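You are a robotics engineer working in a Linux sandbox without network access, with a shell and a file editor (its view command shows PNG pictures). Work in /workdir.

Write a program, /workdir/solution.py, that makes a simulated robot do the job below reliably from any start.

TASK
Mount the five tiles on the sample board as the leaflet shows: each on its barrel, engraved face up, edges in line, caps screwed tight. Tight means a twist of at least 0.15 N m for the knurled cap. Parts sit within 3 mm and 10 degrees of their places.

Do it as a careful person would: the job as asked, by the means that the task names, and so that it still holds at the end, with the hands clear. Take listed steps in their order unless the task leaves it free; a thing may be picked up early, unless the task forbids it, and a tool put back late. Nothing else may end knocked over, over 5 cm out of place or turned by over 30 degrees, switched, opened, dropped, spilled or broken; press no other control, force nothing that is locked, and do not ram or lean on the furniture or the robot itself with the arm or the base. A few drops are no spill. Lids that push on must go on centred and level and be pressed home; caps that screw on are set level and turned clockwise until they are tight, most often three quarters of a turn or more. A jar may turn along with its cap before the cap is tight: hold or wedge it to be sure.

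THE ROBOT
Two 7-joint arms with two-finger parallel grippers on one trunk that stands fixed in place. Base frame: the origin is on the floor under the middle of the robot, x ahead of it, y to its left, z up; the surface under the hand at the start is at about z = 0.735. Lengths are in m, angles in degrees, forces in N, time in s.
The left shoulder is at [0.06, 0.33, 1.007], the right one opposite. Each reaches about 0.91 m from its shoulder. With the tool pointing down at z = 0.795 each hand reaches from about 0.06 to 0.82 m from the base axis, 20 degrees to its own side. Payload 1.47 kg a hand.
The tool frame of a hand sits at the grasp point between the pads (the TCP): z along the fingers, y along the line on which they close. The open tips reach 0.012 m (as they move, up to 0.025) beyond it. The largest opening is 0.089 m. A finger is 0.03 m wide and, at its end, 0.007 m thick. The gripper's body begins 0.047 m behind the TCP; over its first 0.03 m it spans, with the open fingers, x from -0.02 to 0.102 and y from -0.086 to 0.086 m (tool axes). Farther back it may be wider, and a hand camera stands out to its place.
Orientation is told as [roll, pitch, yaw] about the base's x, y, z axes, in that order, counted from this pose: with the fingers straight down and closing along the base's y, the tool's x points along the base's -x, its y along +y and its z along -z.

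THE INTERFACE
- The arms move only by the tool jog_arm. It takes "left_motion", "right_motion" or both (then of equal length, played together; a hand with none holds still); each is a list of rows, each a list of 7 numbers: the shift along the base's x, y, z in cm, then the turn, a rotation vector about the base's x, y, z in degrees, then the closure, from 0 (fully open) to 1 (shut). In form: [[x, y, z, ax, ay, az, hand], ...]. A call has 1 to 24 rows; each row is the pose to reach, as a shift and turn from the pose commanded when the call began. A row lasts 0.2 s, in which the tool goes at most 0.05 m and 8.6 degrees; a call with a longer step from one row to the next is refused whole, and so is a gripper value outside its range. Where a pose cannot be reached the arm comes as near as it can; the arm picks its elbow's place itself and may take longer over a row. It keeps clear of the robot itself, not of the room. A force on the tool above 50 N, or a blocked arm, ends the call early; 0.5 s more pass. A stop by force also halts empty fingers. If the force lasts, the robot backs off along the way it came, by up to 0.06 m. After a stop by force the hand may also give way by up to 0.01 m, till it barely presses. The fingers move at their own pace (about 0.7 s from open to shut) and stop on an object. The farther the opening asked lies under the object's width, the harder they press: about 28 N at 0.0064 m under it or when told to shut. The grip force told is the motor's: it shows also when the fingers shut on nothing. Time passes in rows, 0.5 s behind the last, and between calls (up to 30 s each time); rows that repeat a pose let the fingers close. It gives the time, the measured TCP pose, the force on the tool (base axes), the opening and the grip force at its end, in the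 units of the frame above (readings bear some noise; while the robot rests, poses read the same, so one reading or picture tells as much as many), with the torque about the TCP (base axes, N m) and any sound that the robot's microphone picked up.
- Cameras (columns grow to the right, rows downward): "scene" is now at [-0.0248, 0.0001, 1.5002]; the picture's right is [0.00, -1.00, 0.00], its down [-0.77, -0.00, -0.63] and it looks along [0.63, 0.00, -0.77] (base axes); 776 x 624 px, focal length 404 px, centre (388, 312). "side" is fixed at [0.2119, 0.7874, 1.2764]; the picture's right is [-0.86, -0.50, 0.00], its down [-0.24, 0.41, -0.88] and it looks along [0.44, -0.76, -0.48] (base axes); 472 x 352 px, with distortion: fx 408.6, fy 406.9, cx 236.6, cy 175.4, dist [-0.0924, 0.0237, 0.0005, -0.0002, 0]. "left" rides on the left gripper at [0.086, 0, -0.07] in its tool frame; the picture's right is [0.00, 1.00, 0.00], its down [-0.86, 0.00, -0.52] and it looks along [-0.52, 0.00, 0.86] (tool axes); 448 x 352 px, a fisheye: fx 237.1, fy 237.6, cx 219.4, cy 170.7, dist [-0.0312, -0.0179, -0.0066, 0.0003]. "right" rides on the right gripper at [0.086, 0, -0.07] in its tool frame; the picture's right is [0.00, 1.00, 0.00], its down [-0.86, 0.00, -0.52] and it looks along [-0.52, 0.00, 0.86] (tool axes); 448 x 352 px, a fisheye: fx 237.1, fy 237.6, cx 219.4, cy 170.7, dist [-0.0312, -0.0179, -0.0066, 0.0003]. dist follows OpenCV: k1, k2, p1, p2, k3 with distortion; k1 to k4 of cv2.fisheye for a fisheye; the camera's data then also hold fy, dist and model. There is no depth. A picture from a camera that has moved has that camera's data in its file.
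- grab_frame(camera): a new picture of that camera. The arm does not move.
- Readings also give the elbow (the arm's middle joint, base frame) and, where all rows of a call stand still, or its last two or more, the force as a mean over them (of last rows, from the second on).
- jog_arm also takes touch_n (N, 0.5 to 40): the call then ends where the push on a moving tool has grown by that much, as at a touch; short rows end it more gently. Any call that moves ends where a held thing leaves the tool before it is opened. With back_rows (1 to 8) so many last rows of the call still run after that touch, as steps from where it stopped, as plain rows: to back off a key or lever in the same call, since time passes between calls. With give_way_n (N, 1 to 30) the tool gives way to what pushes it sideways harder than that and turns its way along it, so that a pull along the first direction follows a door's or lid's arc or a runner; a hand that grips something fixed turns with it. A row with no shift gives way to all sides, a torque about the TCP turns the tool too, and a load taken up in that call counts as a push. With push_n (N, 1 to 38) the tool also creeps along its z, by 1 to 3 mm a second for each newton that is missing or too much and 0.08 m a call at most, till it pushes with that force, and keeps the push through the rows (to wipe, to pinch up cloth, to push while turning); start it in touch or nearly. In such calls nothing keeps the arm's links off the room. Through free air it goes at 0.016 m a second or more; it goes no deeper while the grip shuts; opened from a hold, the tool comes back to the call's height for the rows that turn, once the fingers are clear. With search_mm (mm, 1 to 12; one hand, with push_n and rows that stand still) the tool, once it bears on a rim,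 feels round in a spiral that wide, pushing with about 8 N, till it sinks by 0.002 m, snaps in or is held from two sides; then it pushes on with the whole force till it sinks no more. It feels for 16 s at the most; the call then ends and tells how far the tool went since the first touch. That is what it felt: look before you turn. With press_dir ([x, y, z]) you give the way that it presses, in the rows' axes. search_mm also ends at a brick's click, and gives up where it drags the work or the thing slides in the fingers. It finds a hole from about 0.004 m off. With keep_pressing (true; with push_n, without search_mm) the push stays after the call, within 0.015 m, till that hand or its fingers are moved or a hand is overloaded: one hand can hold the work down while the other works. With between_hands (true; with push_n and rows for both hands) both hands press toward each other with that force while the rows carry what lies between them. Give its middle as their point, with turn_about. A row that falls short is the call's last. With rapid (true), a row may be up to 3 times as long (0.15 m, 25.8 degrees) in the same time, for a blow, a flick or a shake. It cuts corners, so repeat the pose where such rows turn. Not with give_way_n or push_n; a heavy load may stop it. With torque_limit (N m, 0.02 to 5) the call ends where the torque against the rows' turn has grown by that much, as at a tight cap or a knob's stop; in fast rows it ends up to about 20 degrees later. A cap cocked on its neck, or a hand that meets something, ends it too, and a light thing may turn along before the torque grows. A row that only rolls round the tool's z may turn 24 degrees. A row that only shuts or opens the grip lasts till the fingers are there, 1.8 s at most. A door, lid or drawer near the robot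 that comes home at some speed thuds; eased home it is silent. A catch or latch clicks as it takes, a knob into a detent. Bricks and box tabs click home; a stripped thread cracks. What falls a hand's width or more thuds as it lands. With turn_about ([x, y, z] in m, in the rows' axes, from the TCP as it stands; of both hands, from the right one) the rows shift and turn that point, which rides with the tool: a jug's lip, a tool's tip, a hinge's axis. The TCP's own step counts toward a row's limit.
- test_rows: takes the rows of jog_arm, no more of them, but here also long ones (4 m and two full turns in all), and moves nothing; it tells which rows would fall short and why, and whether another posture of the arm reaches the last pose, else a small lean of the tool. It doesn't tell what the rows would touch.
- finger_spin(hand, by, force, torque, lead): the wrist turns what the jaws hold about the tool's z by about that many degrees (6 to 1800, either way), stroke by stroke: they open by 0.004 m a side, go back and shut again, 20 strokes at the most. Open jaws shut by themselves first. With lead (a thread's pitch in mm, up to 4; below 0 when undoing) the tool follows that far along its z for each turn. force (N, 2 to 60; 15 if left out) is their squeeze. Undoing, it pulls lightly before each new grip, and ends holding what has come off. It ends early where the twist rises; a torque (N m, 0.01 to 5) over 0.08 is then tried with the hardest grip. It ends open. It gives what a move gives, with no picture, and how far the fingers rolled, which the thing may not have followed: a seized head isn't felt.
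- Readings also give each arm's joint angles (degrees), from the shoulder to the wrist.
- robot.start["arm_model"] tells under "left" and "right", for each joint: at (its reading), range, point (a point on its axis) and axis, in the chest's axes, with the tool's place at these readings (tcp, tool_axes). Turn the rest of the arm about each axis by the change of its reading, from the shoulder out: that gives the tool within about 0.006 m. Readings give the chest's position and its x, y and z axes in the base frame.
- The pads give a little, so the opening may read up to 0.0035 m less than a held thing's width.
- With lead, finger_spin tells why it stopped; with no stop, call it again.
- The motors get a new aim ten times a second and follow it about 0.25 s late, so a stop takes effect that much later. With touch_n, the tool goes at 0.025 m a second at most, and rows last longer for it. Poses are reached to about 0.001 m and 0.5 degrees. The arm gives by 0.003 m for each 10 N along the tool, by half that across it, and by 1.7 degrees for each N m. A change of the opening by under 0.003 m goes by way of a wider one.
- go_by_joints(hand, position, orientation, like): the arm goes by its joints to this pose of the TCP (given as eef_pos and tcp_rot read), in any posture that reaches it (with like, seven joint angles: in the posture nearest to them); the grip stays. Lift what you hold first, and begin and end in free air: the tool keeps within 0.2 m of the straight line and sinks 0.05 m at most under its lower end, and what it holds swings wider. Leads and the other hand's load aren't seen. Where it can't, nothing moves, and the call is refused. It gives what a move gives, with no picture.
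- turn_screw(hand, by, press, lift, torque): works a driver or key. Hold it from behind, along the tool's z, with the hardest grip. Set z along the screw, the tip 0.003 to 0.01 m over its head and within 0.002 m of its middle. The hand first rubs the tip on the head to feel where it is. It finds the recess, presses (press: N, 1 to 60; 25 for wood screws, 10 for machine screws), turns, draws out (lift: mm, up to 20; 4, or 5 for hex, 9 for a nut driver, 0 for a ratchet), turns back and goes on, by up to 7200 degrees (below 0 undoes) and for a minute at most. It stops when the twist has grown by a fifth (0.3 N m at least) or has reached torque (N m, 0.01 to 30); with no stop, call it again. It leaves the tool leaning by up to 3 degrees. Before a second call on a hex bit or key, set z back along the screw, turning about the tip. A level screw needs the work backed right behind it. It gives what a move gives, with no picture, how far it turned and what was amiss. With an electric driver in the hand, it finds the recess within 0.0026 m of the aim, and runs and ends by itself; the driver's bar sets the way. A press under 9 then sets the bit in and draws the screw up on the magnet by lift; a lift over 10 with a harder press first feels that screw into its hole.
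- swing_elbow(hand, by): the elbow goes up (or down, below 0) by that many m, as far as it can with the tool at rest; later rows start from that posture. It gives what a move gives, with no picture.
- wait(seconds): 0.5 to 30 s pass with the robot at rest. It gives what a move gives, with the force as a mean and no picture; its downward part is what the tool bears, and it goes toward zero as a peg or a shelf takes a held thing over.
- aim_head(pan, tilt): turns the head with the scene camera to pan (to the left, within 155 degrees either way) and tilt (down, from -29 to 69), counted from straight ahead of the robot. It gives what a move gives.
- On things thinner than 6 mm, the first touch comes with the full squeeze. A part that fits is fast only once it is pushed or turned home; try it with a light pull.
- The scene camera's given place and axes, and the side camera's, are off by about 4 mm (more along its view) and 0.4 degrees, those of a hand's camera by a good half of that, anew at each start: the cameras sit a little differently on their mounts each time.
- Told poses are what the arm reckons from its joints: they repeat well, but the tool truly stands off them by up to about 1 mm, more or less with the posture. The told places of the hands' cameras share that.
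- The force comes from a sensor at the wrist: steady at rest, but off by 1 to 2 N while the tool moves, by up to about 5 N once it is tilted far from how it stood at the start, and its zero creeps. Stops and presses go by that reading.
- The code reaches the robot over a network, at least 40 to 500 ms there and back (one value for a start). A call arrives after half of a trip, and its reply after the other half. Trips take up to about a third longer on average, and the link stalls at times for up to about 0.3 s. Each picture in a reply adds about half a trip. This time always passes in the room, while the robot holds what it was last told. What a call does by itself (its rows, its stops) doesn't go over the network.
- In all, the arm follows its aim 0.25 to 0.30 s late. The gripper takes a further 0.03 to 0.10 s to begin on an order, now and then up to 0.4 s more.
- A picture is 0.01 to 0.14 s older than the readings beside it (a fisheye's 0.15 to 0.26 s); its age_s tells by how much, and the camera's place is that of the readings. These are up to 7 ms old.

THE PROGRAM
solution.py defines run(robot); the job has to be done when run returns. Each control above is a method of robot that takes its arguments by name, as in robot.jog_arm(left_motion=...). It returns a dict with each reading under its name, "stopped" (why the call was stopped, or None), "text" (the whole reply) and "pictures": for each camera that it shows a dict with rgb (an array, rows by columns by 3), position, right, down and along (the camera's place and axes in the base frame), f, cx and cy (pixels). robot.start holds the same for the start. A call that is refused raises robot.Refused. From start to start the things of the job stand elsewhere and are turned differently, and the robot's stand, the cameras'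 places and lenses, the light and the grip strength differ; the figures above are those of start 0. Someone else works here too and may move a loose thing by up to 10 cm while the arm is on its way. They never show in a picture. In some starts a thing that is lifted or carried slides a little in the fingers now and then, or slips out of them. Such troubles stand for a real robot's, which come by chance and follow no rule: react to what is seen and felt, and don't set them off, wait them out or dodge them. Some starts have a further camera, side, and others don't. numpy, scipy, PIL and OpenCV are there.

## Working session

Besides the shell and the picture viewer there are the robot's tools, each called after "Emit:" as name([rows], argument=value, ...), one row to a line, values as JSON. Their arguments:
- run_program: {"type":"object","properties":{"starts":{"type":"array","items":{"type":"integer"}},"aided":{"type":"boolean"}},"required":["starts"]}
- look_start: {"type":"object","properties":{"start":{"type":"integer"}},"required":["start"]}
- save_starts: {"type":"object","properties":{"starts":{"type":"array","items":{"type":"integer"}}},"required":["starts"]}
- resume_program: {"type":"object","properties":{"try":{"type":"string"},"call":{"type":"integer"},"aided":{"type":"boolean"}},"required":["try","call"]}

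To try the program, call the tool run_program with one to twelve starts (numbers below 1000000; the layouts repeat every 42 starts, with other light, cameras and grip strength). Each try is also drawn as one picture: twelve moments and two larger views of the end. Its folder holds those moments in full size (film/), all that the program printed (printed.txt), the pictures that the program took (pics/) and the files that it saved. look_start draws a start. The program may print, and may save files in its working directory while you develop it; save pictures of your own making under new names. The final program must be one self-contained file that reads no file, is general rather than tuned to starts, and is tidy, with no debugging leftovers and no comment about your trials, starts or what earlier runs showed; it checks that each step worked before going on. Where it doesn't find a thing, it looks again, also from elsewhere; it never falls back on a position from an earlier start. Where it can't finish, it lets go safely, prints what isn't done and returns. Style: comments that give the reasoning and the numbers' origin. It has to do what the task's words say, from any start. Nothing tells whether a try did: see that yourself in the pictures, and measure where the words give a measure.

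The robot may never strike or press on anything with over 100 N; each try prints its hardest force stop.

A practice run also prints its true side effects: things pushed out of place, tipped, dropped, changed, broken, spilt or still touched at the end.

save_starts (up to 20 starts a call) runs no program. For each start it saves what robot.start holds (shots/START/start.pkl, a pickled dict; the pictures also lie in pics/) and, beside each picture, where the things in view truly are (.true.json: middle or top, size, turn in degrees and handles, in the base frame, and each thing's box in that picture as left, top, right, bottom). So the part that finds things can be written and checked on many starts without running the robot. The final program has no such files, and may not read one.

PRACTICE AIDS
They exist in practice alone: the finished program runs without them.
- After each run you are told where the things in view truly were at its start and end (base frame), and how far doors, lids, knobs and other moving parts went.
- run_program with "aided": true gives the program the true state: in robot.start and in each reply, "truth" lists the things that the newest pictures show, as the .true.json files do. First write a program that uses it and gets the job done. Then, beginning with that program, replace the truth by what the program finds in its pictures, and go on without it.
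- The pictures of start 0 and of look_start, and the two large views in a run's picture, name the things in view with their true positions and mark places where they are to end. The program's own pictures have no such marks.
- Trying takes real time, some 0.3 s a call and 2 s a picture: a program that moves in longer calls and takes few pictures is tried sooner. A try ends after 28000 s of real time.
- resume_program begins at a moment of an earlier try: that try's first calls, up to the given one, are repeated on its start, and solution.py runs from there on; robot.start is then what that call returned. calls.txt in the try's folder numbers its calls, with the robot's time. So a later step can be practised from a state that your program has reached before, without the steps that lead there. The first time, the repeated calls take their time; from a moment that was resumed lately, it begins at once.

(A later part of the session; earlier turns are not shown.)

```bash
cd /workdir && wc -l src/*.py && cat build.sh final.sh && cat src/g_job.py
```

```text
   221 src/a_base.py
    81 src/b_fit.py
    53 src/b_prism.py
   284 src/c_see.py
    63 src/c_stray.py
   266 src/d_arm.py
   203 src/e_bench.py
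   149 src/f_screw.py
   693 src/g_job.py
    22 src/z_dbg.py
  2035 total
cd /workdir; cat src/[a-g]_*.py src/z_dbg.py $1 > solution.py; python3 -m py_compile solution.py; cat src/[a-g]_*.py src/z_dbg.py > lib.py; python3 -m pyflakes solution.py 2>/dev/null | head
cd /workdir; cat src/[a-g]_*.py | grep -v '#DBG$' > solution.py; python3 -m py_compile solution.py; python3 -m pyflakes solution.py 2>/dev/null | head; awk 'length>120 {print FILENAME": "FNR": "length}' solution.py; grep -n -i -E 'dbg|note\(|rec\(|trial|start [0-9]|hook' solution.py; wc -l solution.py


# ======== The job ========

STEPS = ([("short barrel", stud) for stud in FRONT] + [("tall barrel", stud) for stud in BACK]
         + [(stud, stud) for stud in TILES] + [("cap", stud) for stud in TILES])

# The manners of looking for a stray. A thorough look also tries tiles that lean on a stud; a lenient one also takes a
# weak match. Both risk a false find, so they come last, each from another swing, as a part may hide behind another.
USUAL, THOROUGH, LENIENT = range(3)
CLOSER_LOOKS = ((80, THOROUGH), (-80, THOROUGH), (0, THOROUGH), (40, LENIENT), (-40, LENIENT), (0, LENIENT))


class Missing(Exception):
    """A part is nowhere to be found within reach."""


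def count_near(places, xy):
    """How many of the places lie within a barrel's radius of a point, or of each of many."""
    return sum(norm(xy - place) < 0.012 for place in places)


class Job:
    """Works through the steps. One arm works at a time while the other is parked, so they cannot meet."""

    def __init__(self, robot):
        self.robot = robot
        self.arms = [Arm(robot, "right"), Arm(robot, "left")]
        self.bench = Bench()
        self.screwings = {stud: Screwing(self.bench, stud) for stud in STUDS}
        self.stale = True               # the board has to be found anew
        self.slip = None                # a slip that has not been cleared up yet
        self.missed = []                # places where a grip has failed
        self.doubted = []               # places where a close look has not shown the listed part
        self.checked = set()            # steps whose result has been seen
        self.bared = False              # the back tiles have been taken off once, in search of a cap
        self.cap_top = np.array([1.0, 0, 0])    # the way that a lying cap's closed end is taken to look

    # ---- Moving about

    def nearest_arm(self, point):
        return min(self.arms, key=lambda arm: norm(point[:2] - arm.shoulder[:2]))

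    def travel(self, arm, position, heading, lean):
        """Goes over the table at a safe height, by a way nearer to the robot if the leaflet is in the straight one.

        It ends with a row at rest, since a hand camera's picture is a quarter of a second older than its pose.
        """
        for other in self.arms:
            if other is not arm:
                other.park()
        arm.rise()
        hand, survey = hand_points(WIDEST), self.bench.survey
        if survey and any(survey.leaflet_gap(place + hand @ axes.T).min() < 0.005
                          for place, axes in arm.way(position, heading, lean)[:-1]):
            dbg('DETOUR')  #DBG
            for end, turn in ((arm.position, ()), (position, (heading, lean))):
                nearer = np.clip(norm(end[:2] - arm.shoulder[:2]) - 0.5, 0, 0.15)
                arm.go(end - at_height(nearer * direction(arm.bearing(end)), 0), *turn)
        arm.go(position, heading, lean, rest=1)

    # ---- Looking

    def take_stock(self):
        """Finds the board, the leaflet and the loose parts, with the arms out of the head camera's way."""
        bench = self.bench
        for arm in self.arms:
            arm.park()
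        for pan, tilt in ((None, None), (8, 52), (-5, 45), (20, 58)):
            if pan is not None:
                self.robot.aim_head(pan=pan, tilt=tilt)
            view = View(self.robot.grab_frame(camera="scene")["pictures"]["scene"])
            board = Survey(view).find_board()
            if board is not None:
                break
        else:
            raise Setback("the board is not to be seen")
        if bench.mounted:       # parts may hide the lettering, but the board has not been turned right round
            board[2] = bench.board[2] + wrap(board[2] - bench.board[2], 180)
        bench.board, self.stale = board, True
        for arm in [arm for arm in self.arms if not arm.camera_fix.any()] or [self.nearest_arm(board)]:
            self.measure_board(arm)
        # The board, now known well, shows how the head camera sits: off by about 4 mm, more along its view, and by
        # 0.4 degrees (0.007 rad).
        Fit([view], BOARD_OUTLINE, bench.board, BOARD_TOP, (0.025, 0.008, 0.004),
            (0, 0, 0, 0, 0, 0.004, 0.004, 0.008, 0.007, 0.007, 0.007), True)
        survey = Survey(view)
        survey.map_room(bench.board)
        bench.survey, self.stale = survey, False
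        bench.enter([part for part in survey.find_parts(bench.board) if self.nearest_arm(part.xy).gets_at(part)], 0.025)
        dbg('stock', bench.board, survey.leaflet, [(p.kind, p.xy) for p in bench.loose])  #DBG

    def board_view(self, view):
        """Masks the mounted tiles, which stand in front of the board's outline."""
        for part in self.bench.on_studs():
            if part.kind in TILES:
                view.hide(part.hull())
        return view

    def measure_board(self, arm):
        """Measures the board's pose, and how the hand's camera sits on its mount, from three swings.

        The camera's error turns with the hand and the board does not, so the fit can tell the two apart.
        """
        start = self.bench.board
        arm.set_opening(WIDEST)
        bearing = arm.bearing(start)
        distance = min(norm(start[:2] - arm.shoulder[:2]), 0.66)    # as far as an upright hand gets with these swings
        views = []
        for swing in (-80, 0, 80) if arm.side == "right" else (80, 0, -80):
            spot = arm.shoulder[:2] + distance * direction(bearing) - 0.04 * direction(bearing + swing)
            self.travel(arm, at_height(spot, 0.88), bearing + swing, 0)
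            views.append(self.board_view(arm.view()))
        for view in views:
            view.correct(np.zeros(6))
        # The head camera may be 2 cm off at this distance, so a match within 3 cm gives the fit its start.
        plans = [Plan(view, start[:2], 0.22, 0.002, BOARD_TOP) for view in views]
        score = sum(plan.match(BOARD_OUTLINE, start[2] + np.array([-1.5, 0, 1.5]))[0] for plan in plans)
        near = norm(plans[0].xy - start[:2]) < 0.03
        fit = Fit(views, BOARD_OUTLINE, [*plans[0].xy[near][score[near].argmax()], start[2]], BOARD_TOP,
                  (0.012, 0.005, 0.002), (0.02, 0.02, 5, 0.0002, 0, 0.003, 0.003, 0.005, 0.005, 0.005, 0.005), True)
        dbg('calib', arm.side, fit.pose, fit.fix * 1e3, fit.seen, fit.agree)  #DBG
        if fit.agree < 0.8 or fit.seen < 80:
            raise Setback("the board is not where the head camera showed it")
        arm.camera_fix = fit.fix
        reverse = not self.bench.mounted and sum(lettering_in_front(view, fit.pose) for view in views) < 0
        self.bench.board = fit.pose + (0, 0, 180 * reverse)

    def look_at_stud(self, arm, kind, stud, lean):
        """Hovers by a stud and brings the board's pose up to date; returns the view and the turn to mount with.

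        The board lies loose and may have shifted. Measured in the posture that mounts the part, its pose also takes
        up the arm's own error there. The hand hovers a little short, so that what it holds does not hide the stud.
        """
        bench = self.bench
        turn = bench.mounting_turn(arm, kind, stud, lean)
        heading, xy = bench.board[2] + turn, bench.stud(stud)
        spot = xy - 0.03 * direction(heading) - 0.02 * direction(arm.bearing(xy))
        self.travel(arm, at_height(spot, AIM), heading, lean)
        view = arm.view()
        fit = Fit([self.board_view(copy.deepcopy(view))], BOARD_OUTLINE, bench.board, BOARD_TOP, (0.008, 0.004, 0.002),
                  (0.004, 0.004, 2, 0.0002, 0.0005), True)
        dbg('track', (fit.pose - bench.board) * (1e3, 1e3, 1), 'raised', fit.raised * 1e3, fit.seen, fit.agree)  #DBG
        if fit.agree < 0.7 or fit.seen < 30:
            self.stale = True
            raise Setback("the board has moved")
        bench.board = fit.pose
        return view, turn

    def inspect(self, arm, part, leans=LEANS):
        """Looks at a listed part from two places and ends over it; returns the part that truly stands there.

        The pictures are searched for 10 cm round, as far as somebody may have moved it.
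        """
        bench = self.bench
        gap, heading, lean = bench.best_grip(arm, part, leans)
        if gap is None:
            bench.loose.remove(part)
            return None
        arm.set_opening(WIDTH[part.kind] + 0.012)
        over = part.xy + grip_offset(part.kind, heading, lean)[:2]
        views = []
        for xy, z in ((over - 0.04 * (direction(heading) + direction(arm.bearing(over))), AIM), (over, TRAVEL)):
            self.travel(arm, at_height(xy, z), heading, lean)
            views.append(arm.view())
        seen = bench.parts_in(views, part.xy, 0.10)
        rec('inspect', centre=part.xy, fix=arm.camera_fix, board=bench.board, seen=[(p.kind, p.xy, p.yaw, p.axis[2]) for p in seen], heading=heading, lean=lean)  #DBG
        found = min(seen, key=lambda p: norm(p.xy - part.xy), default=None)
        bench.loose.remove(part)
        if found and norm(found.xy - part.xy) < 0.028 and found.axis[2] > 0:
            found.sure = True
        else:
            found = None
            bench.unclear.append(Part(None, part.xy))
            self.doubted.append(part.xy)
        bench.enter([p for p in seen if p.axis[2] > 0])
        dbg('look', part.kind, part.xy, '->', found and (found.kind, (found.xy - part.xy) * 1e3), [(p.kind, p.xy) for p in seen if p is not found])  #DBG
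        return found

    # ---- Picking up and putting down

    def pick(self, arm, part, leans):
        """Picks up a standing part; returns the lean used, or None if the part has to be sought anew."""
        kind = part.kind
        for _ in range(4):
            # After two failures at one place, or with no room for the fingers, the part is moved to a better spot.
            if count_near(self.missed + self.doubted, part.xy) >= 2:
                self.rescue(kind, self.set_right(part))
                return None
            expected, part = part, self.inspect(arm, part, leans)
            if part is None or part.kind != kind:
                return None
            gap, heading, lean = self.bench.best_grip(arm, part, leans)
            if gap is None:
                return None
            # The last look has to be from about the pose that grips, so that little time and error come in between.
            same_attitude = abs(wrap(heading - arm.heading)) < 45 and abs(lean - arm.lean) < 7
            if same_attitude and norm(part.xy - expected.xy) < 0.015:
                break
        tcp = at_height(part.xy, TABLE) + grip_offset(kind, heading, lean)
        dbg('pick', arm.side, kind, 'gap', gap, 'swing', wrap(heading - arm.bearing(part.xy)), 'lean', lean)  #DBG
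        if gap < 0.001:
            self.rescue(kind, self.set_right(part))
            return None
        arm.go(tcp + 0.05 * UP, heading, lean)
        self.missed.append(part.xy)     # counts as a failure until the grip has been checked
        if arm.touch_down(tcp, 5) and arm.position[2] > tcp[2] + 0.002:
            raise Setback(f"the fingers met something beside the {label(kind)}")
        arm.take(part, WIDTH[kind])
        self.forget_failures(part.xy)
        self.bench.loose.remove(part)
        arm.rise()
        return lean

    def put_down(self, arm, goal, lean, swing=0, suits=lambda xy: True):
        """Sets the held part on a free spot of the table, toward a goal; returns the spot."""
        bench, part, axes = self.bench, arm.held, tool_axes(0, lean)
        lowest = TABLE - (hand_points(arm.width) @ axes[2]).min()       # where the hand itself would touch the table

        def pose(xy):
            heading = arm.bearing(xy) + swing
            return at_height(xy - turned((axes @ arm.offset)[:2], heading), lowest), heading, lean

        def fits(xy):
            heading = arm.bearing(xy) + swing
            return (suits(xy) and all(arm.can_grip(part.kind, xy, heading, a) for a in (arm.grip_lean, lean))
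                    and bench.clearance(*pose(xy), WIDTH[part.kind]) > 0.005 and bench.wrist_is_clear(*pose(xy)))

        for _ in range(2):
            xy = bench.free_spot(part, goal, fits)
            tcp, heading, _ = pose(xy)
            for a in dict.fromkeys((arm.grip_lean, lean)):      # a new lean is taken up only over the spot
                self.travel(arm, at_height(tcp[:2], TRAVEL), heading, a)
            arm.glide(tcp + 0.04 * UP, step=0.02)
            arm.touch_down(tcp - 0.001 * UP, 5, step=0.004)
            dbg('put down', part.kind, xy, 'lean', lean, 'above', (arm.position[2] - lowest) * 1e3, arm.read('joint angles'), (arm.reply['stopped'] or '')[30:70])  #DBG
            if arm.position[2] < lowest + max(HEIGHT[part.kind] - 0.002, 0.013):
                break
            bench.unclear.append(Part(None, xy))        # the touch came too early, so something is there
        bench.loose.append(Part(part.kind, xy, heading))
        arm.let_go()
        arm.rise()
        return xy

    def fetch(self, kind, stud, takers, lean):
        """Ends with a part of this kind in one of the hands that can mount it at this lean; returns that arm.

        A part has to be gripped at the lean at which it is mounted, or it would not be level over the stud. One that
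        cannot be is first brought to a spot where it can, if need be by the other arm.
        """
        bench, goal = self.bench, self.bench.stud(stud)
        searches = self.searches(kind)

        def in_reach(xy):
            """With 1 cm and half the angle between a tile's flats to spare."""
            return any(arm.can_grip(kind, xy + 0.01 * direction(arm.bearing(xy)), arm.bearing(xy) + 32, lean)
                       for arm in takers)

        for _ in range(150):        # more rounds than there are parts and searches
            options = []
            for part in bench.loose:
                if part.kind == kind or (kind not in TILES and part.kind not in TILES and not part.sure):
                    gaps = {arm: bench.best_grip(arm, part, [lean])[0] for arm in takers}
                    direct = [arm for arm, gap in gaps.items() if gap is not None and gap > 0.002]
                    arm = min(direct, key=lambda a: a.parked) if direct else self.nearest_arm(part.xy)
< truncated lines 280-419 >
...t.foot for p in on_studs):
                for view in views:
                    view.hide(part.hull())

        def allowed(middles):
            """Not within another thing, not off the table, and no cap where a bare stud's tip looks like one."""
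            place = middles[:, :2]
            free = bench.gaps(middles, solids) > (0.001 if kind in TILES else 0.003)
            if kind == "cap":
                free &= bench.stud_gaps(middles) > 0.001
            for tile in bench.loose:
                if tile.kind in TILES and tile.kind != kind and alike(tile):
                    free &= norm(place - tile.xy) > 0.015
            return free & untried(place) & bench.may_lie_at(place)

        guesses = first_guesses(kind, xy, [bench.stud(name) for name in STUDS if manner != USUAL])
        stray = find_stray(views, kind, guesses, allowed, bench.bears, manner == LENIENT)
        if stray is None:
            return None
        beneath = [p.top for p in on_studs if p.distance(stray.xy) < 0 and p.foot < stray.foot + 0.003]
        stray.foot = max([stray.foot] + beneath)
        # The outline does not tell a part's ends apart. A barrel's are alike; for a cap the guess is tried, and
        # corrected when the cap turns out to stand on its head.
        if kind not in TILES and abs(stray.axis[2]) < 0.85:
            toward = self.cap_top if kind == "cap" else np.r_[direction(heading), 0]
            stray.axis = stray.axis * np.copysign(1, stray.axis[:2] @ toward[:2])
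            stray.yaw = azimuth(stray.axis)
        else:
            stray.axis = stray.axis * np.sign(stray.axis[2])
        return stray

    def forget_failures(self, xy):
        for places in (self.missed, self.doubted):
            places[:] = [place for place in places if not count_near([place], xy)]

    def drag_out(self, part):
        """Slides a part out from between its neighbours, with the shut fingertips pressed lightly on it.

        That also lays a tile flat that stands on its edge. A push of 3 N gives less drag than it takes to slide the
        board. Returns about where the part now is.
        """
        bench, arm = self.bench, self.nearest_arm(part.xy)
        self.missed.append(part.xy)
        way = bench.way_out(part)
        heading = arm.bearing(part.xy) + wrap(azimuth(way) - arm.bearing(part.xy), 180)
        lean = next((lean for lean in LEANS if arm.can_grip(part.kind, part.xy + way / 2, heading, lean)), None)
        if lean is None:
            raise Setback(f"the {label(part.kind)} lies out of reach")
        tips = at_height(part.xy + 0.15 * way, part.foot)
        tcp = tips - tool_axes(heading, lean) @ (-0.015 * (lean > 0), 0, tip_length(0))
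        arm.set_opening(0)
        self.travel(arm, at_height(tcp[:2], TRAVEL + 0.005), heading, lean)
        touched = arm.touch_down(tcp + 0.002 * UP, 2.5, step=0.004)
        dbg('DRAG', part.kind, part.xy, part.foot, part.axis, 'way', way, 'touched', touched, (arm.position[2] - tcp[2]) * 1e3)  #DBG
        if touched:
            arm.jog([[*(t * way), 0, 0, 0, 0] for t in np.linspace(0.1, 1, 10)], push_n=3, press_dir=[0, 0, -1])
            dbg('  dragged', (arm.position - tcp) * 1e3, arm.read('wrist_force'))  #DBG
        arm.rise()
        return part.xy + way / 2

    def grasp(self, part):
        """Grips a part that lies anywhere in any attitude, another way after each failure; returns arm and lean."""
        grips, failures = self.bench.awkward_grips(self.arms, part), count_near(self.missed, part.xy)
        self.missed.append(part.xy)
        if not grips:
            raise Setback(f"the {label(part.kind)} lies out of reach")
        gap, arm, tcp, heading, lean, width = grips[failures // 2 % len(grips)]
        dbg('GRASP', arm.side, part.kind, part.xy, part.foot, part.axis, 'swing', wrap(heading - arm.bearing(part.xy)), 'lean', lean, 'width', width, 'gap', gap)  #DBG
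        arm.set_opening(width + 0.014)
        self.travel(arm, at_height(tcp[:2], TRAVEL + 0.005), heading, lean)
        # A touch within a tile's thickness of the aim is what the part lies on, and the pads still reach the part.
        if arm.touch_down(tcp, 4):
            dbg('  touch above', (arm.position[2] - tcp[2]) * 1e3)  #DBG
            if arm.position[2] > tcp[2] + 0.008:
                raise Setback(f"the fingers met something beside the {label(part.kind)}")
            arm.go(arm.position + 0.0015 * UP)
        self.missed.append(part.xy)
        arm.take(part, width)
        self.forget_failures(part.xy)
        return arm, lean

    def set_right(self, stray):
        """Puts a stray on a free spot of the table, tipping it over if the grip allows that; returns the spot.

        A part that is hemmed in is dragged first. Fingers that have met something beside it are followed by a drag,
        and a drag that has not moved it by a grip.
        """
        bench, kind = self.bench, stray.kind
        bench.loose = [p for p in bench.loose if norm(p.xy - stray.xy) > 0.02]
        bench.unclear = [p for p in bench.unclear if norm(p.xy - stray.xy) > 0.02]
        hemmed_in = all(gap < 0.001 for gap, *_ in bench.awkward_grips(self.arms, stray))
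        on_edge = kind in TILES and abs(stray.axis[2]) < 0.6
        if on_edge or (count_near(self.missed, stray.xy) + hemmed_in) % 2:
            return self.drag_out(stray)
        arm, lean = self.grasp(stray)
        axis = stray.axis @ arm.axes
        # A part that stays lying is put down pointing away from the shoulder, as the grip that tips it needs.
        swing = np.clip(wrap(arm.heading - stray.yaw), -100, 100) if abs(stray.axis[2]) < 0.85 else 0
        tipping = TIPPING[kind in TILES]
        lean = tipping[1] if lean < 0 else lean
        arm.rise()

        def suits(xy):
            """Far enough out for a level hand, near enough for that grip, and with room to roll short of the edge."""
            return (norm(xy - arm.shoulder[:2]) > 0.42 and arm.can_grip(kind, xy, arm.bearing(xy), tipping[0])
                    and norm(xy - stray.xy) > 0.06 and bench.survey.at(bench.survey.to_edge, xy) > 0.08)

        try:
            xy = self.put_down(arm, stray.xy, lean, swing, suits)
        except NoRoom:      # up to this lean the wrist stays above the table
            xy = self.put_down(arm, stray.xy, min(lean, 68), swing, suits)
        self.cap_top = arm.axes @ axis
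        if lean == tipping[1]:
            arm.park()      # which brings the elbow back up
        return xy

    # ---- Mounting

    def set_on(self, arm, stud, lean):
        """Lowers the held part onto its stud, and checks by the depth that the stud has entered."""
        bench, kind = self.bench, arm.held.kind
        tip, seat = tip_height(stud), seat_height(kind, stud)

        def tcp(z):
            return at_height(bench.stud(stud), z) - tool_axes(heading, lean) @ arm.offset

        def underside():
            return (arm.position + arm.axes @ arm.offset)[2]

        for _ in range(3):
            view, turn = self.look_at_stud(arm, kind, stud, lean)
            # The part below is about to be covered, so it gets a last look.
            for below in [step for step in bench.mounted if step[1] == stud][-1:]:
                if abs(self.check_seated(view, *below)) > 5:
                    self.checked.discard(below)
                    raise Setback(f"the {stud} tile has turned out of line")
            # The way down starts high enough for a part that has slid down in the fingers by nearly its height.
            heading = bench.board[2] + turn
            arm.go(tcp(tip + max(HEIGHT[kind], 0.016)), heading, lean)
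            if not arm.touch_down(tcp(tip + 0.004), 6):
                arm.touch_down(tcp(tip - 0.006), 6, step=0.0015)
            dbg('INSERT', kind, stud, 'sink', (tip - underside()) * 1e3, 'err', (arm.position - tcp(tip))[:2] * 1e3, arm.read('wrist_force'))  #DBG
            # A cap sinks 3.3 mm before its thread begins; the others slide on. A part that stays higher bears on the
            # stud's tip, and the hand feels round for the bore.
            if underside() > tip - (0.0025 if kind == "cap" else 0.004):
                arm.jog([np.zeros(6)] * 3, push_n=5, search_mm=4, press_dir=[0, 0, -1])
                dbg('SEARCH sink', (tip - underside()) * 1e3, 'err', (arm.position - tcp(tip))[:2] * 1e3, 'relative', turned((arm.position - tcp(tip))[:2] * 1e3, -heading))  #DBG
            if kind != "cap" and underside() < tip - 0.003:
                for force in (3, 6):        # the second push gets past rubbing on the stud
                    if underside() > seat + 0.0015:
                        arm.touch_down(arm.position + (seat - 0.002 - underside()) * UP, force, step=0.004)
                dbg('SEAT', kind, stud, (underside() - seat) * 1e3)  #DBG
            if underside() < tip - (0.0025 if kind == "cap" else 0.008):
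                bench.mounted.append((kind, stud))
                return
        # Either the part sits askew in the fingers or a stray lies in its way; a new grip and a search cure both.
        self.put_down(arm, bench.stud(stud), arm.grip_lean)
        for look in CLOSER_LOOKS:
            if self.rescue(kind, bench.stud(stud), *look):
                break
        raise Setback(f"the {label(kind)} does not go onto its stud")

    def check_seated(self, view, kind, stud):
        """Makes sure that a barrel's or tile's outline shows where it should sit; returns by how much a tile is turned.

        The outline is sought within the 3 mm that the task allows. Under 0.3 the match is mere chance, and under 0.4
        too weak to tell an angle.
        """
        part, prism = self.bench.seated(kind, stud), Prism(kind)
        offsets = np.mgrid[-3:3.1:0.75, -3:3.1:0.75, :1, :1, :1, -30:30:1.5 if kind in TILES else 60].reshape(6, -1).T
        poses = np.r_[part.xy, part.top - prism.half, 0, 0, part.yaw] + offsets * (1e-3, 1e-3, 0, 0, 0, 1)
        scores = prism.score([view], poses)
        dbg('SEEN', kind, stud, scores.max(), offsets[scores.argmax()])  #DBG
        if scores.max() < 0.3 and ("cap", stud) not in self.bench.mounted:
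            self.bench.mounted.remove((kind, stud))
            raise Slip(kind, part.xy, part.xy)
        return offsets[scores.argmax(), 5] * (kind in TILES and scores.max() > 0.4)

    def straighten(self, stud, error):
        """Turns a tile on its stud back into line."""
        tile = self.bench.seated(stud, stud)
        tile.yaw += error
        arm, lean = self.grasp(tile)
        arm.held, heading = None, arm.heading - error
        arm.glide(at_height(tile.xy, tile.foot) - tool_axes(heading, lean) @ arm.offset, heading, lean, rest=1)
        arm.let_go()

    def approach_cap(self, arm, stud, lean):
        """Brings the open fingers round the cap on a stud, unless they hold it already; returns its Screwing."""
        screwing = self.screwings[stud]
        if not arm.held:
            arm.set_opening(WIDTH["cap"] + 0.012)
            self.look_at_stud(arm, "cap", stud, lean)
        holding = bool(arm.held)
        screwing.begin(arm, lean)
        if not holding:
            arm.go(np.r_[screwing.grip_place()[:2], TRAVEL])
            if arm.touch_down(screwing.grip_place(), 5):
                raise Setback("the fingers met something beside the cap")
        return screwing

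    def mount(self, kind, stud):
        """Does one of the leaflet's steps, or what an earlier attempt has left of it, and looks at the result."""
        bench, screwing = self.bench, self.screwings[stud]
        self.checked.discard((kind, stud))
        if self.stale or self.slip:
            self.take_stock()
        if self.slip:
            self.clear_up()
        takers, lean = bench.mounting_arms(self.arms, kind, stud)
        arm = min(takers, key=lambda arm: arm.parked)
        if (kind, stud) not in bench.mounted:
            arm = self.fetch(kind, stud, takers, lean)
            self.set_on(arm, stud, lean)
        if kind == "cap" and not screwing.tight:
            self.approach_cap(arm, stud, lean).tighten()
        if arm.closure == 1:
            arm.let_go()
        # A cap may drag its tile round as it gets tight. Half of the task's 10 degrees is let pass.
        shown = stud if kind == "cap" else kind
        error = self.check_seated(self.look_at_stud(arm, shown, stud, lean)[0], shown, stud)
        if abs(error) > 5:
            if kind == "cap":
                self.approach_cap(arm, stud, lean).loosen()
                arm.let_go()
            self.straighten(stud, error)
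            raise Setback(f"the {stud} tile had turned out of line")
        self.checked.add((kind, stud))

    # ---- Going on after setbacks

    def recover(self):
        """Leaves both hands empty and parked; what one of them holds is set on the table first."""
        for arm in self.arms:
            if arm.parked:
                continue
            if not arm.held:
                arm.let_go()
            else:
                self.put_down(arm, arm.position[:2], arm.grip_lean)
            arm.park()

    def attempt(self, action, *arguments):
        """Tells whether an action went through; a setback is reported and a slip is kept in mind.

        A refused move, or a picture that cannot be evaluated, is a setback like any other.
        """
        try:
            action(*arguments)
        except (Setback, self.robot.Refused, ValueError, cv2.error) as why:
            dbg('SETBACK', why)  #DBG
            if not isinstance(why, Setback): import traceback; traceback.print_exc(file=__import__('sys').stdout)  #DBG
            print("Setback:", why)
            self.slip = why if isinstance(why, Slip) else self.slip
            return False
        return True

    def come_clear(self):
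        return any(self.attempt(self.recover) for _ in range(4))

    def steps_left(self):
        return [step for step in STEPS if step not in self.bench.mounted or step not in self.checked]

    def work(self):
        """Always takes the first step that is not done. Its attempts suffice to bring a part out of any attitude."""
        attempts = dict.fromkeys(STEPS, 15)
        while self.steps_left():
            step = self.steps_left()[0]
            dbg('STEP', step)  #DBG
            attempts[step] -= 1
            if not self.attempt(self.mount, *step) and not (attempts[step] > 0 and self.come_clear()):
                return


def run(robot):
    robot = Spy(robot)  #DBG
    job = Job(robot)
    hook(job)  #DBG
    try:
        job.work()
    except Missing as why:
        print("Giving up:", why)
    except Exception:  #DBG
        import traceback; traceback.print_exc(file=__import__('sys').stdout)  #DBG
    job.come_clear()
    robot.grab_frame(camera="scene")  #DBG
    left = [label(kind) if kind in TILES else f"{kind} for the {stud} tile" for kind, stud in job.steps_left()]
    print("Not done: " + ", ".join(left) if left else "All done.")
    finish()  #DBG
```

```bash
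cd /workdir && cat src/e_bench.py
```

```text
# ======== The bench ========

FRONT, BACK = TILES[:3], TILES[3:]


def seat_height(kind, stud):
    """The height of a part's underside once it is mounted."""
    barrel = HEIGHT["short barrel" if stud in FRONT else "tall barrel"]
    return BOARD_TOP + (barrel + 0.008 if kind == "cap" else barrel if kind in TILES else 0)


def tip_height(stud):
    """A stud stands 7 mm out of its tile."""
    return seat_height("cap", stud) + 0.007


class Bench:
    """What is known of the table and the things on it, and where a hand has room among them."""

    def __init__(self):
        self.board = self.survey = None
        self.loose = []      # parts that stand on the table
        self.unclear = []    # places where a part should have stood and none was recognised
        self.mounted = []    # pairs of kind and stud

    def stud(self, name):
        return placed(STUDS[name], self.board)

    def seated(self, kind, stud):
        return Part(kind, self.stud(stud), self.board[2], seat_height(kind, stud))

    def on_studs(self):
        return [self.seated(*step) for step in self.mounted]

    def enter(self, parts, reach=0.02):
        """Lists newly seen parts; they replace what was listed at their places, unless that is the surer."""
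        for new in parts:
            old = [p for p in self.loose if norm(p.xy - new.xy) < reach]
            if new.sure or all(p.kind is None for p in old):
                self.loose = [p for p in self.loose if p not in old] + [new]
            if new.sure:
                self.unclear = [p for p in self.unclear if norm(p.xy - new.xy) > reach]

    def may_lie_at(self, xy):
        """Whether a part can be at these spots. One that touches a big thing may seem to be up to 6 mm within it."""
        return self.survey.open_table(xy, -0.006)

    def parts_in(self, views, centre, half):
        """The parts that the views show on the table round a point."""
        return [p for p in parts_in_views(views, centre, half)
                if self.may_lie_at(p.xy) and board_distance(p.xy, self.board) > p.radius]

    def gaps(self, points, parts):
        """For each point, its distance from the board and the given parts."""
        xy, z = points[:, :2], points[:, 2]
        solids = [(board_distance(xy, self.board), BOARD_TOP)] + [(part.distance(xy), part.top) for part in parts]
        return np.min([np.ones(len(z)), *(np.maximum(gap, z - top) for gap, top in solids if top > z.min())], 0)

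    def hand_to_leaflet(self, tcp, heading, lean, width):
        return self.survey.leaflet_gap(tcp + hand_points(width) @ tool_axes(heading, lean).T).min()

    def bears(self, xy, z):
        """For each point, whether the table, the board or a mounted part has its top face there."""
        off_board = board_distance(xy, self.board)
        faces = [(-off_board, TABLE), (off_board, BOARD_TOP)] + [(p.distance(xy), p.top) for p in self.on_studs()]
        return np.any([(outside < 0.005) & (abs(z - top) < 0.003) for outside, top in faces], 0)

    def stud_gaps(self, points):
        """For each point, its distance from the studs, each with a berth of 8 mm round its axis."""
        return np.min([np.maximum(norm(points[:, :2] - self.stud(name)) - 0.008, points[:, 2] - tip_height(name))
                       for name in STUDS], 0)

    def room(self, points, part=None):
        """For each point, its distance from all that is known to be there, one part left aside."""
        others = [p for p in self.loose + self.unclear + self.on_studs()
                  if part is None or norm(p.xy - part.xy) > 0.008]
        return np.min([self.survey.gaps(points), self.gaps(points, others), self.stud_gaps(points)], 0)

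    def clearance(self, tcp, heading, lean, width, part=None):
        """The least gap round a hand that is opened for this width."""
        return self.room(tcp + hand_points(width + 0.012) @ tool_axes(heading, lean).T, part).min()

    def wrist_is_clear(self, tcp, heading, lean):
        """Whether the wrist, a ball of 6 cm radius that hangs low behind a nearly level hand, touches nothing."""
        ball = np.vstack([at_height(np.sin(t) * direction(np.arange(0, 360, 30)), -np.cos(t)) for t in (0, 0.5, 1)])
        points = tcp + tool_axes(heading, lean) @ (-0.076, 0, -0.247) + 0.06 * ball
        off_table = self.survey.at(self.survey.to_edge, points[:, :2]) < -0.02
        return np.all(off_table | (points[:, 2] > TABLE)) and self.room(points).min() > 0

    def way_out(self, part):
        """The shift of 5 cm that leads a part through the most room and does not end at the table's edge."""
        def merit(way):
            path = at_height(part.xy + np.linspace(way / 5, way, 5), part.foot + 0.003)
            at_edge = self.survey.at(self.survey.to_edge, part.xy + way) < 0.04
            return self.room(path, part).clip(max=0.04).sum() - at_edge

        return max(0.05 * direction(np.arange(0, 360, 15)), key=merit)

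    def best_grip(self, arm, part, leans):
        """The gap, heading and lean of the roomiest grip on a standing part; all None if it is out of reach.

        A tile is held by two flats, which squares it to the hand. A gap of 1 cm is ample; among such grips, the
        one with the least lean and swing is taken.
        """
        bearing = arm.bearing(part.xy)
        swings = wrap(part.yaw + np.arange(0, 360, 60) - bearing) if part.kind in TILES else np.arange(-130, 131, 10)
        options = []
        for swing in swings[abs(swings) <= 135]:
            heading = bearing + swing
            usable = [lean for lean in leans if arm.can_grip(part.kind, part.xy, heading, lean)]
            for lean in usable[:9:4]:
                tcp = at_height(part.xy, TABLE) + grip_offset(part.kind, heading, lean)
                gap = self.clearance(tcp, heading, lean, WIDTH[part.kind], part)
                options.append((min(gap, 0.010) - 2e-5 * abs(swing) - 2e-4 * lean, gap, heading, lean))
        return max(options, default=(None,) * 4)[1:]

    def awkward_grips(self, arms, part):
        """Grips on a part in any attitude, as gap, arm, TCP, heading, lean and width, the best first.

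        A round part that lies may be held by its flank or its ends. The merit is in m of gap, of which 5 mm are
        enough. A grip from which the part can be tipped upright earns nearly as much again; pads that meet the part
        askew or off their middle cost, and so do a lean, a swing and a change of arms.
        """
        tile = part.kind in TILES
        lying = not tile and abs(part.axis[2]) < 0.85       # tilted by over 30 degrees
        options = []
        for arm in arms:
            for turn in range(0, 360, 60 if tile else 90 if lying else 20):
                heading = part.yaw + turn
                swing = abs(wrap(heading - arm.bearing(part.xy)))
                width = HEIGHT[part.kind] if lying and turn % 180 else WIDTH[part.kind]
                askew = abs(part.axis[:2] @ direction(heading + 90) if width == WIDTH[part.kind] else part.axis[2])
                leans = [lean for lean in LEANS if arm.can_grip(part.kind, part.xy, heading, lean)][:1]
                tipping = TIPPING[tile][0]
                if (turn == 0 if lying else part.axis[2] < 0) and arm.can_grip(part.kind, part.xy, heading, tipping):
                    leans.append(tipping)
                for lean in leans if swing <= 130 else ():
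                    shifted = []
                    for shift in (0,) if lean else (0, -0.01, 0.01):
                        spot = at_height(part.xy + shift * direction(heading), part.foot)
                        tcp = spot + grip_offset(part.kind, heading, lean)
                        gap = self.clearance(tcp, heading, lean, width, part)
                        merit = (min(gap, 0.005) + 0.004 * (lean < 0 < gap) - 2e-4 * max(lean, 0) - 0.015 * askew
                                 - 0.2 * abs(shift) - 1e-5 * swing - 0.001 * arm.parked)
                        shifted.append((merit, gap, arm, tcp, heading, lean, width))
                    options.append(max(shifted, key=lambda option: option[0]))
        return [option[1:] for option in sorted(options, key=lambda option: -option[0])]

    def free_spot(self, part, goal, suits):
        """A bare spot on the table, not far off the way from the part's place to the goal, that passes a test.

        It has to leave room for a finger (12 mm) round the part, and 6 cm more beside big things for the hand's body.
        """
        spots = np.mgrid[0.3:0.8:0.015, -0.4:0.6:0.015].reshape(2, -1).T
        room = np.min([board_distance(spots, self.board), self.survey.gaps(at_height(spots, TABLE)) - 0.06,
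                       self.survey.at(self.survey.to_edge, spots) - 0.01]
                      + [norm(spots - p.xy) - p.radius for p in self.loose + self.unclear], 0) - part.radius
        merit = np.minimum(room, 0.05) - 0.03 * (norm(spots - part.xy) + norm(spots - goal))
        for i in np.argsort(-merit):
            if room[i] > 0.012 and suits(spots[i]):
                return spots[i]
        raise NoRoom("there is no free spot on the table")

    def hand_fits(self, arm, kind, stud, heading, lean):
        """Whether the hand gets to a part's seat in this attitude and stays 1 cm off the leaflet."""
        tcp = at_height(self.stud(stud), seat_height(kind, stud)) + grip_offset(kind, heading, lean)
        return (arm.can_grip(kind, self.stud(stud), heading, lean)
                and self.hand_to_leaflet(tcp, heading, lean, WIDTH[kind] + 0.012) > 0.01)

    def mounting_swings(self, arm, kind, stud, lean):
        """The swings at which a part can be set on: a tile in line with the board, a cap with room to turn it."""
        bearing = arm.bearing(self.stud(stud))
        swings = wrap(self.board[2] + np.arange(0, 360, 60 if kind in TILES else 10) - bearing)
        turns = (0, 30, 60) if kind == "cap" else (0,)
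        return [swing for swing in swings
                if all(abs(swing - turn) <= 125 and self.hand_fits(arm, kind, stud, bearing + swing - turn, lean)
                       for turn in turns)]

    def mounting_arms(self, arms, kind, stud):
        """The arms that serve a stud with the least lean, and that lean.

        They have to reach with a swing to spare: half the angle between a tile's flats, or half a stroke on a cap.
        """
        xy, swing = self.stud(stud), 60 if kind == "cap" else 32
        for lean in LEANS:
            able = [arm for arm in arms if arm.can_grip(kind, xy, arm.bearing(xy) + swing, lean)
                    and self.mounting_swings(arm, kind, stud, lean)]
            if able:
                return able, lean
        raise Setback("no hand gets at the stud")

    def mounting_turn(self, arm, kind, stud, lean):
        """The heading over a stud, counted from the board's long axis.

        Across the board is best, as the picture's long side then lies along it and shows most of its outline.
        """
        turn = arm.bearing(self.stud(stud)) - self.board[2]
        swings = self.mounting_swings(arm, kind, stud, lean)
        if not swings:
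            raise Setback("the hand does not fit over the stud")
        return turn + min(swings, key=lambda s: abs(direction(turn + s)[0]) + 0.002 * abs(s - 30 * (kind == "cap")))
```

```bash
cd /workdir && sed -n 275,425p src/g_job.py
```

```text
                self.inspect(arm, part)
                continue
            used = self.pick(arm, part, [lean] if direct else LEANS)
            if used is not None and direct:
                return arm
            if used is not None:
                self.put_down(arm, goal, used, suits=in_reach)
        raise Missing(f"no {label(kind)} is to be found")

    # ---- Parts that have gone astray

    def board_spots(self):
        """Three spots from which looks, each good for 9 cm round, cover the board."""
        return list(placed([(-0.125, 0), (0, 0), (0.125, 0)], self.bench.board))

    def searches(self, kind):
        """Ever wider searches for a part; the caller sees after each one whether that has turned up.

        First the places that were unclear, then the head camera, then a hand camera over the board and the whole
        table, then the board from other sides.
        """
        bench = self.bench
        for wider in (False, True):
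            if wider:
                bench.loose = []
                self.take_stock()
                yield True
            while bench.unclear:
                place = bench.unclear[-1]
                self.rescue(kind, place.xy)
                bench.unclear = [p for p in bench.unclear if norm(p.xy - place.xy) > 0.04]
                yield True
        grid = np.mgrid[0.43:1:0.15, -0.6:0.75:0.15].reshape(2, -1).T
        grid = grid[(bench.survey.at(bench.survey.to_edge, grid) > -0.05) & (board_distance(grid, bench.board) > 0)]
        for xy in self.board_spots() + sorted(grid, key=lambda xy: xy[0] + 0.5 * abs(xy[1] - bench.board[1])):
            self.rescue(kind, xy)
            yield True
        for look in CLOSER_LOOKS:
            for xy in self.board_spots():
                self.rescue(kind, xy, *look)
                yield True
        # The back tiles stand 28 mm above the board, high enough for a cap to roll under them and out of sight.
        if kind == "cap" and not self.bared:
            self.bared = True
            self.slip = Slip(kind, *map(bench.stud, BACK))
            for stud in BACK:
                self.dismount(stud)
            raise Setback("a cap may have rolled under a back tile")

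    def dismount(self, stud):
        """Takes a tile, and its cap if it has one, off to the table. Their steps are then due again."""
        bench = self.bench
        if ("cap", stud) in bench.mounted:
            self.checked.discard(("cap", stud))
            (arm, *_), lean = bench.mounting_arms(self.arms, "cap", stud)
            self.approach_cap(arm, stud, lean).take_off()
            self.put_down(arm, bench.stud(stud), lean)
        arm, lean = self.grasp(bench.seated(stud, stud))
        bench.mounted.remove((stud, stud))
        self.put_down(arm, bench.stud(stud), lean)

    def clear_up(self):
        """Looks along the way of a slip and over the board, where the part would be in the way of the next one."""
        kind, path = self.slip.kind, self.slip.path
        spots = self.board_spots()
        for xy in path:
            if min(norm(xy - spots)) > 0.09:
                spots.append(xy)
        for xy in sorted(spots, key=lambda xy: norm(xy - path[1])):
            if self.rescue(kind, xy):
                break
        self.slip = None

    def rescue(self, kind, xy, swing=0, manner=USUAL):
        """Looks round a spot for a part that lies amiss and stands it on the table; tells whether there was one.

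        That may take several moves, and after each the part is looked at again.
        """
        for attempt in range(7):
            stray = self.examine(kind, xy, swing, min(manner, THOROUGH) if attempt else manner)
            if stray is None:
                return attempt > 0
            xy = self.set_right(stray)
        return True

    def look_round(self, xy, swing):
        """Up to three views of a spot, 6 cm apart, from as low a lean as reaches; and the heading that they have.

        With a lean of 12 degrees the camera looks down steeply, and the hand stands back so that the spot is in front
        of the fingers. Each further degree needs 2.4 mm more.
        """
        arm = self.nearest_arm(xy)
        heading, views = arm.bearing(xy) + swing, []
        for ahead, aside in ((0, 0.06), (0, -0.06), (0.025, 0)):
            for lean in range(12, 50, 6):
                place = at_height(xy + turned((ahead - 0.033 - 0.0024 * lean, aside), heading), AIM)
                if arm.reaches(place, heading, lean) and self.bench.hand_to_leaflet(place, heading, lean, WIDEST) > 0.02:
                    arm.set_opening(WIDEST)
                    self.travel(arm, place, heading, lean)
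                    views.append(arm.view())
                    break
        return views, heading

    def examine(self, kind, xy, swing, manner):
        """Lists the parts that stand round a spot; returns one of this kind that lies amiss there, or None."""
        bench = self.bench
        views, heading = self.look_round(xy, swing)
        if len(views) < 2:
            return None
        dbg('EXAMINE', kind, xy, len(views))  #DBG
        rec('examine', kind=kind, centre=xy, fix=self.nearest_arm(xy).camera_fix, board=bench.board, mounted=list(bench.mounted), n=len(views))  #DBG

        def alike(part):
            return (part.kind in TILES) == (kind in TILES)

        def untried(xy):
            """Where six grips and drags have come to nothing, there is no part."""
            return count_near(self.missed, xy) < 6

        standing = bench.parts_in(views, xy, 0.1)
        bench.enter([p for p in standing if p.axis[2] > 0])
        for part in standing:
            if part.axis[2] < 0 and alike(part) and untried(part.xy):
                return Part(kind, part.xy, part.yaw, axis=part.axis)
        if kind in TILES and any(part.kind == kind for part in standing):
            return None
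        # Known parts of like shape are masked, lest they be taken for the stray; a barrel under its tile needs no mask.
        on_studs = bench.on_studs()
        solids = on_studs + [p for p in bench.loose if p.kind in TILES and not alike(p)]
        for part in filter(alike, standing + on_studs):
            if not any(norm(p.xy - part.xy) < 0.001 and p.kind in TILES and p.foot > part.foot for p in on_studs):
                for view in views:
                    view.hide(part.hull())

        def allowed(middles):
            """Not within another thing, not off the table, and no cap where a bare stud's tip looks like one."""
            place = middles[:, :2]
            free = bench.gaps(middles, solids) > (0.001 if kind in TILES else 0.003)
            if kind == "cap":
                free &= bench.stud_gaps(middles) > 0.001
            for tile in bench.loose:
                if tile.kind in TILES and tile.kind != kind and alike(tile):
                    free &= norm(place - tile.xy) > 0.015
            return free & untried(place) & bench.may_lie_at(place)

        guesses = first_guesses(kind, xy, [bench.stud(name) for name in STUDS if manner != USUAL])
        stray = find_stray(views, kind, guesses, allowed, bench.bears, manner == LENIENT)
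        if stray is None:
            return None
        beneath = [p.top for p in on_studs if p.distance(stray.xy) < 0 and p.foot < stray.foot + 0.003]
        stray.foot = max([stray.foot] + beneath)
```

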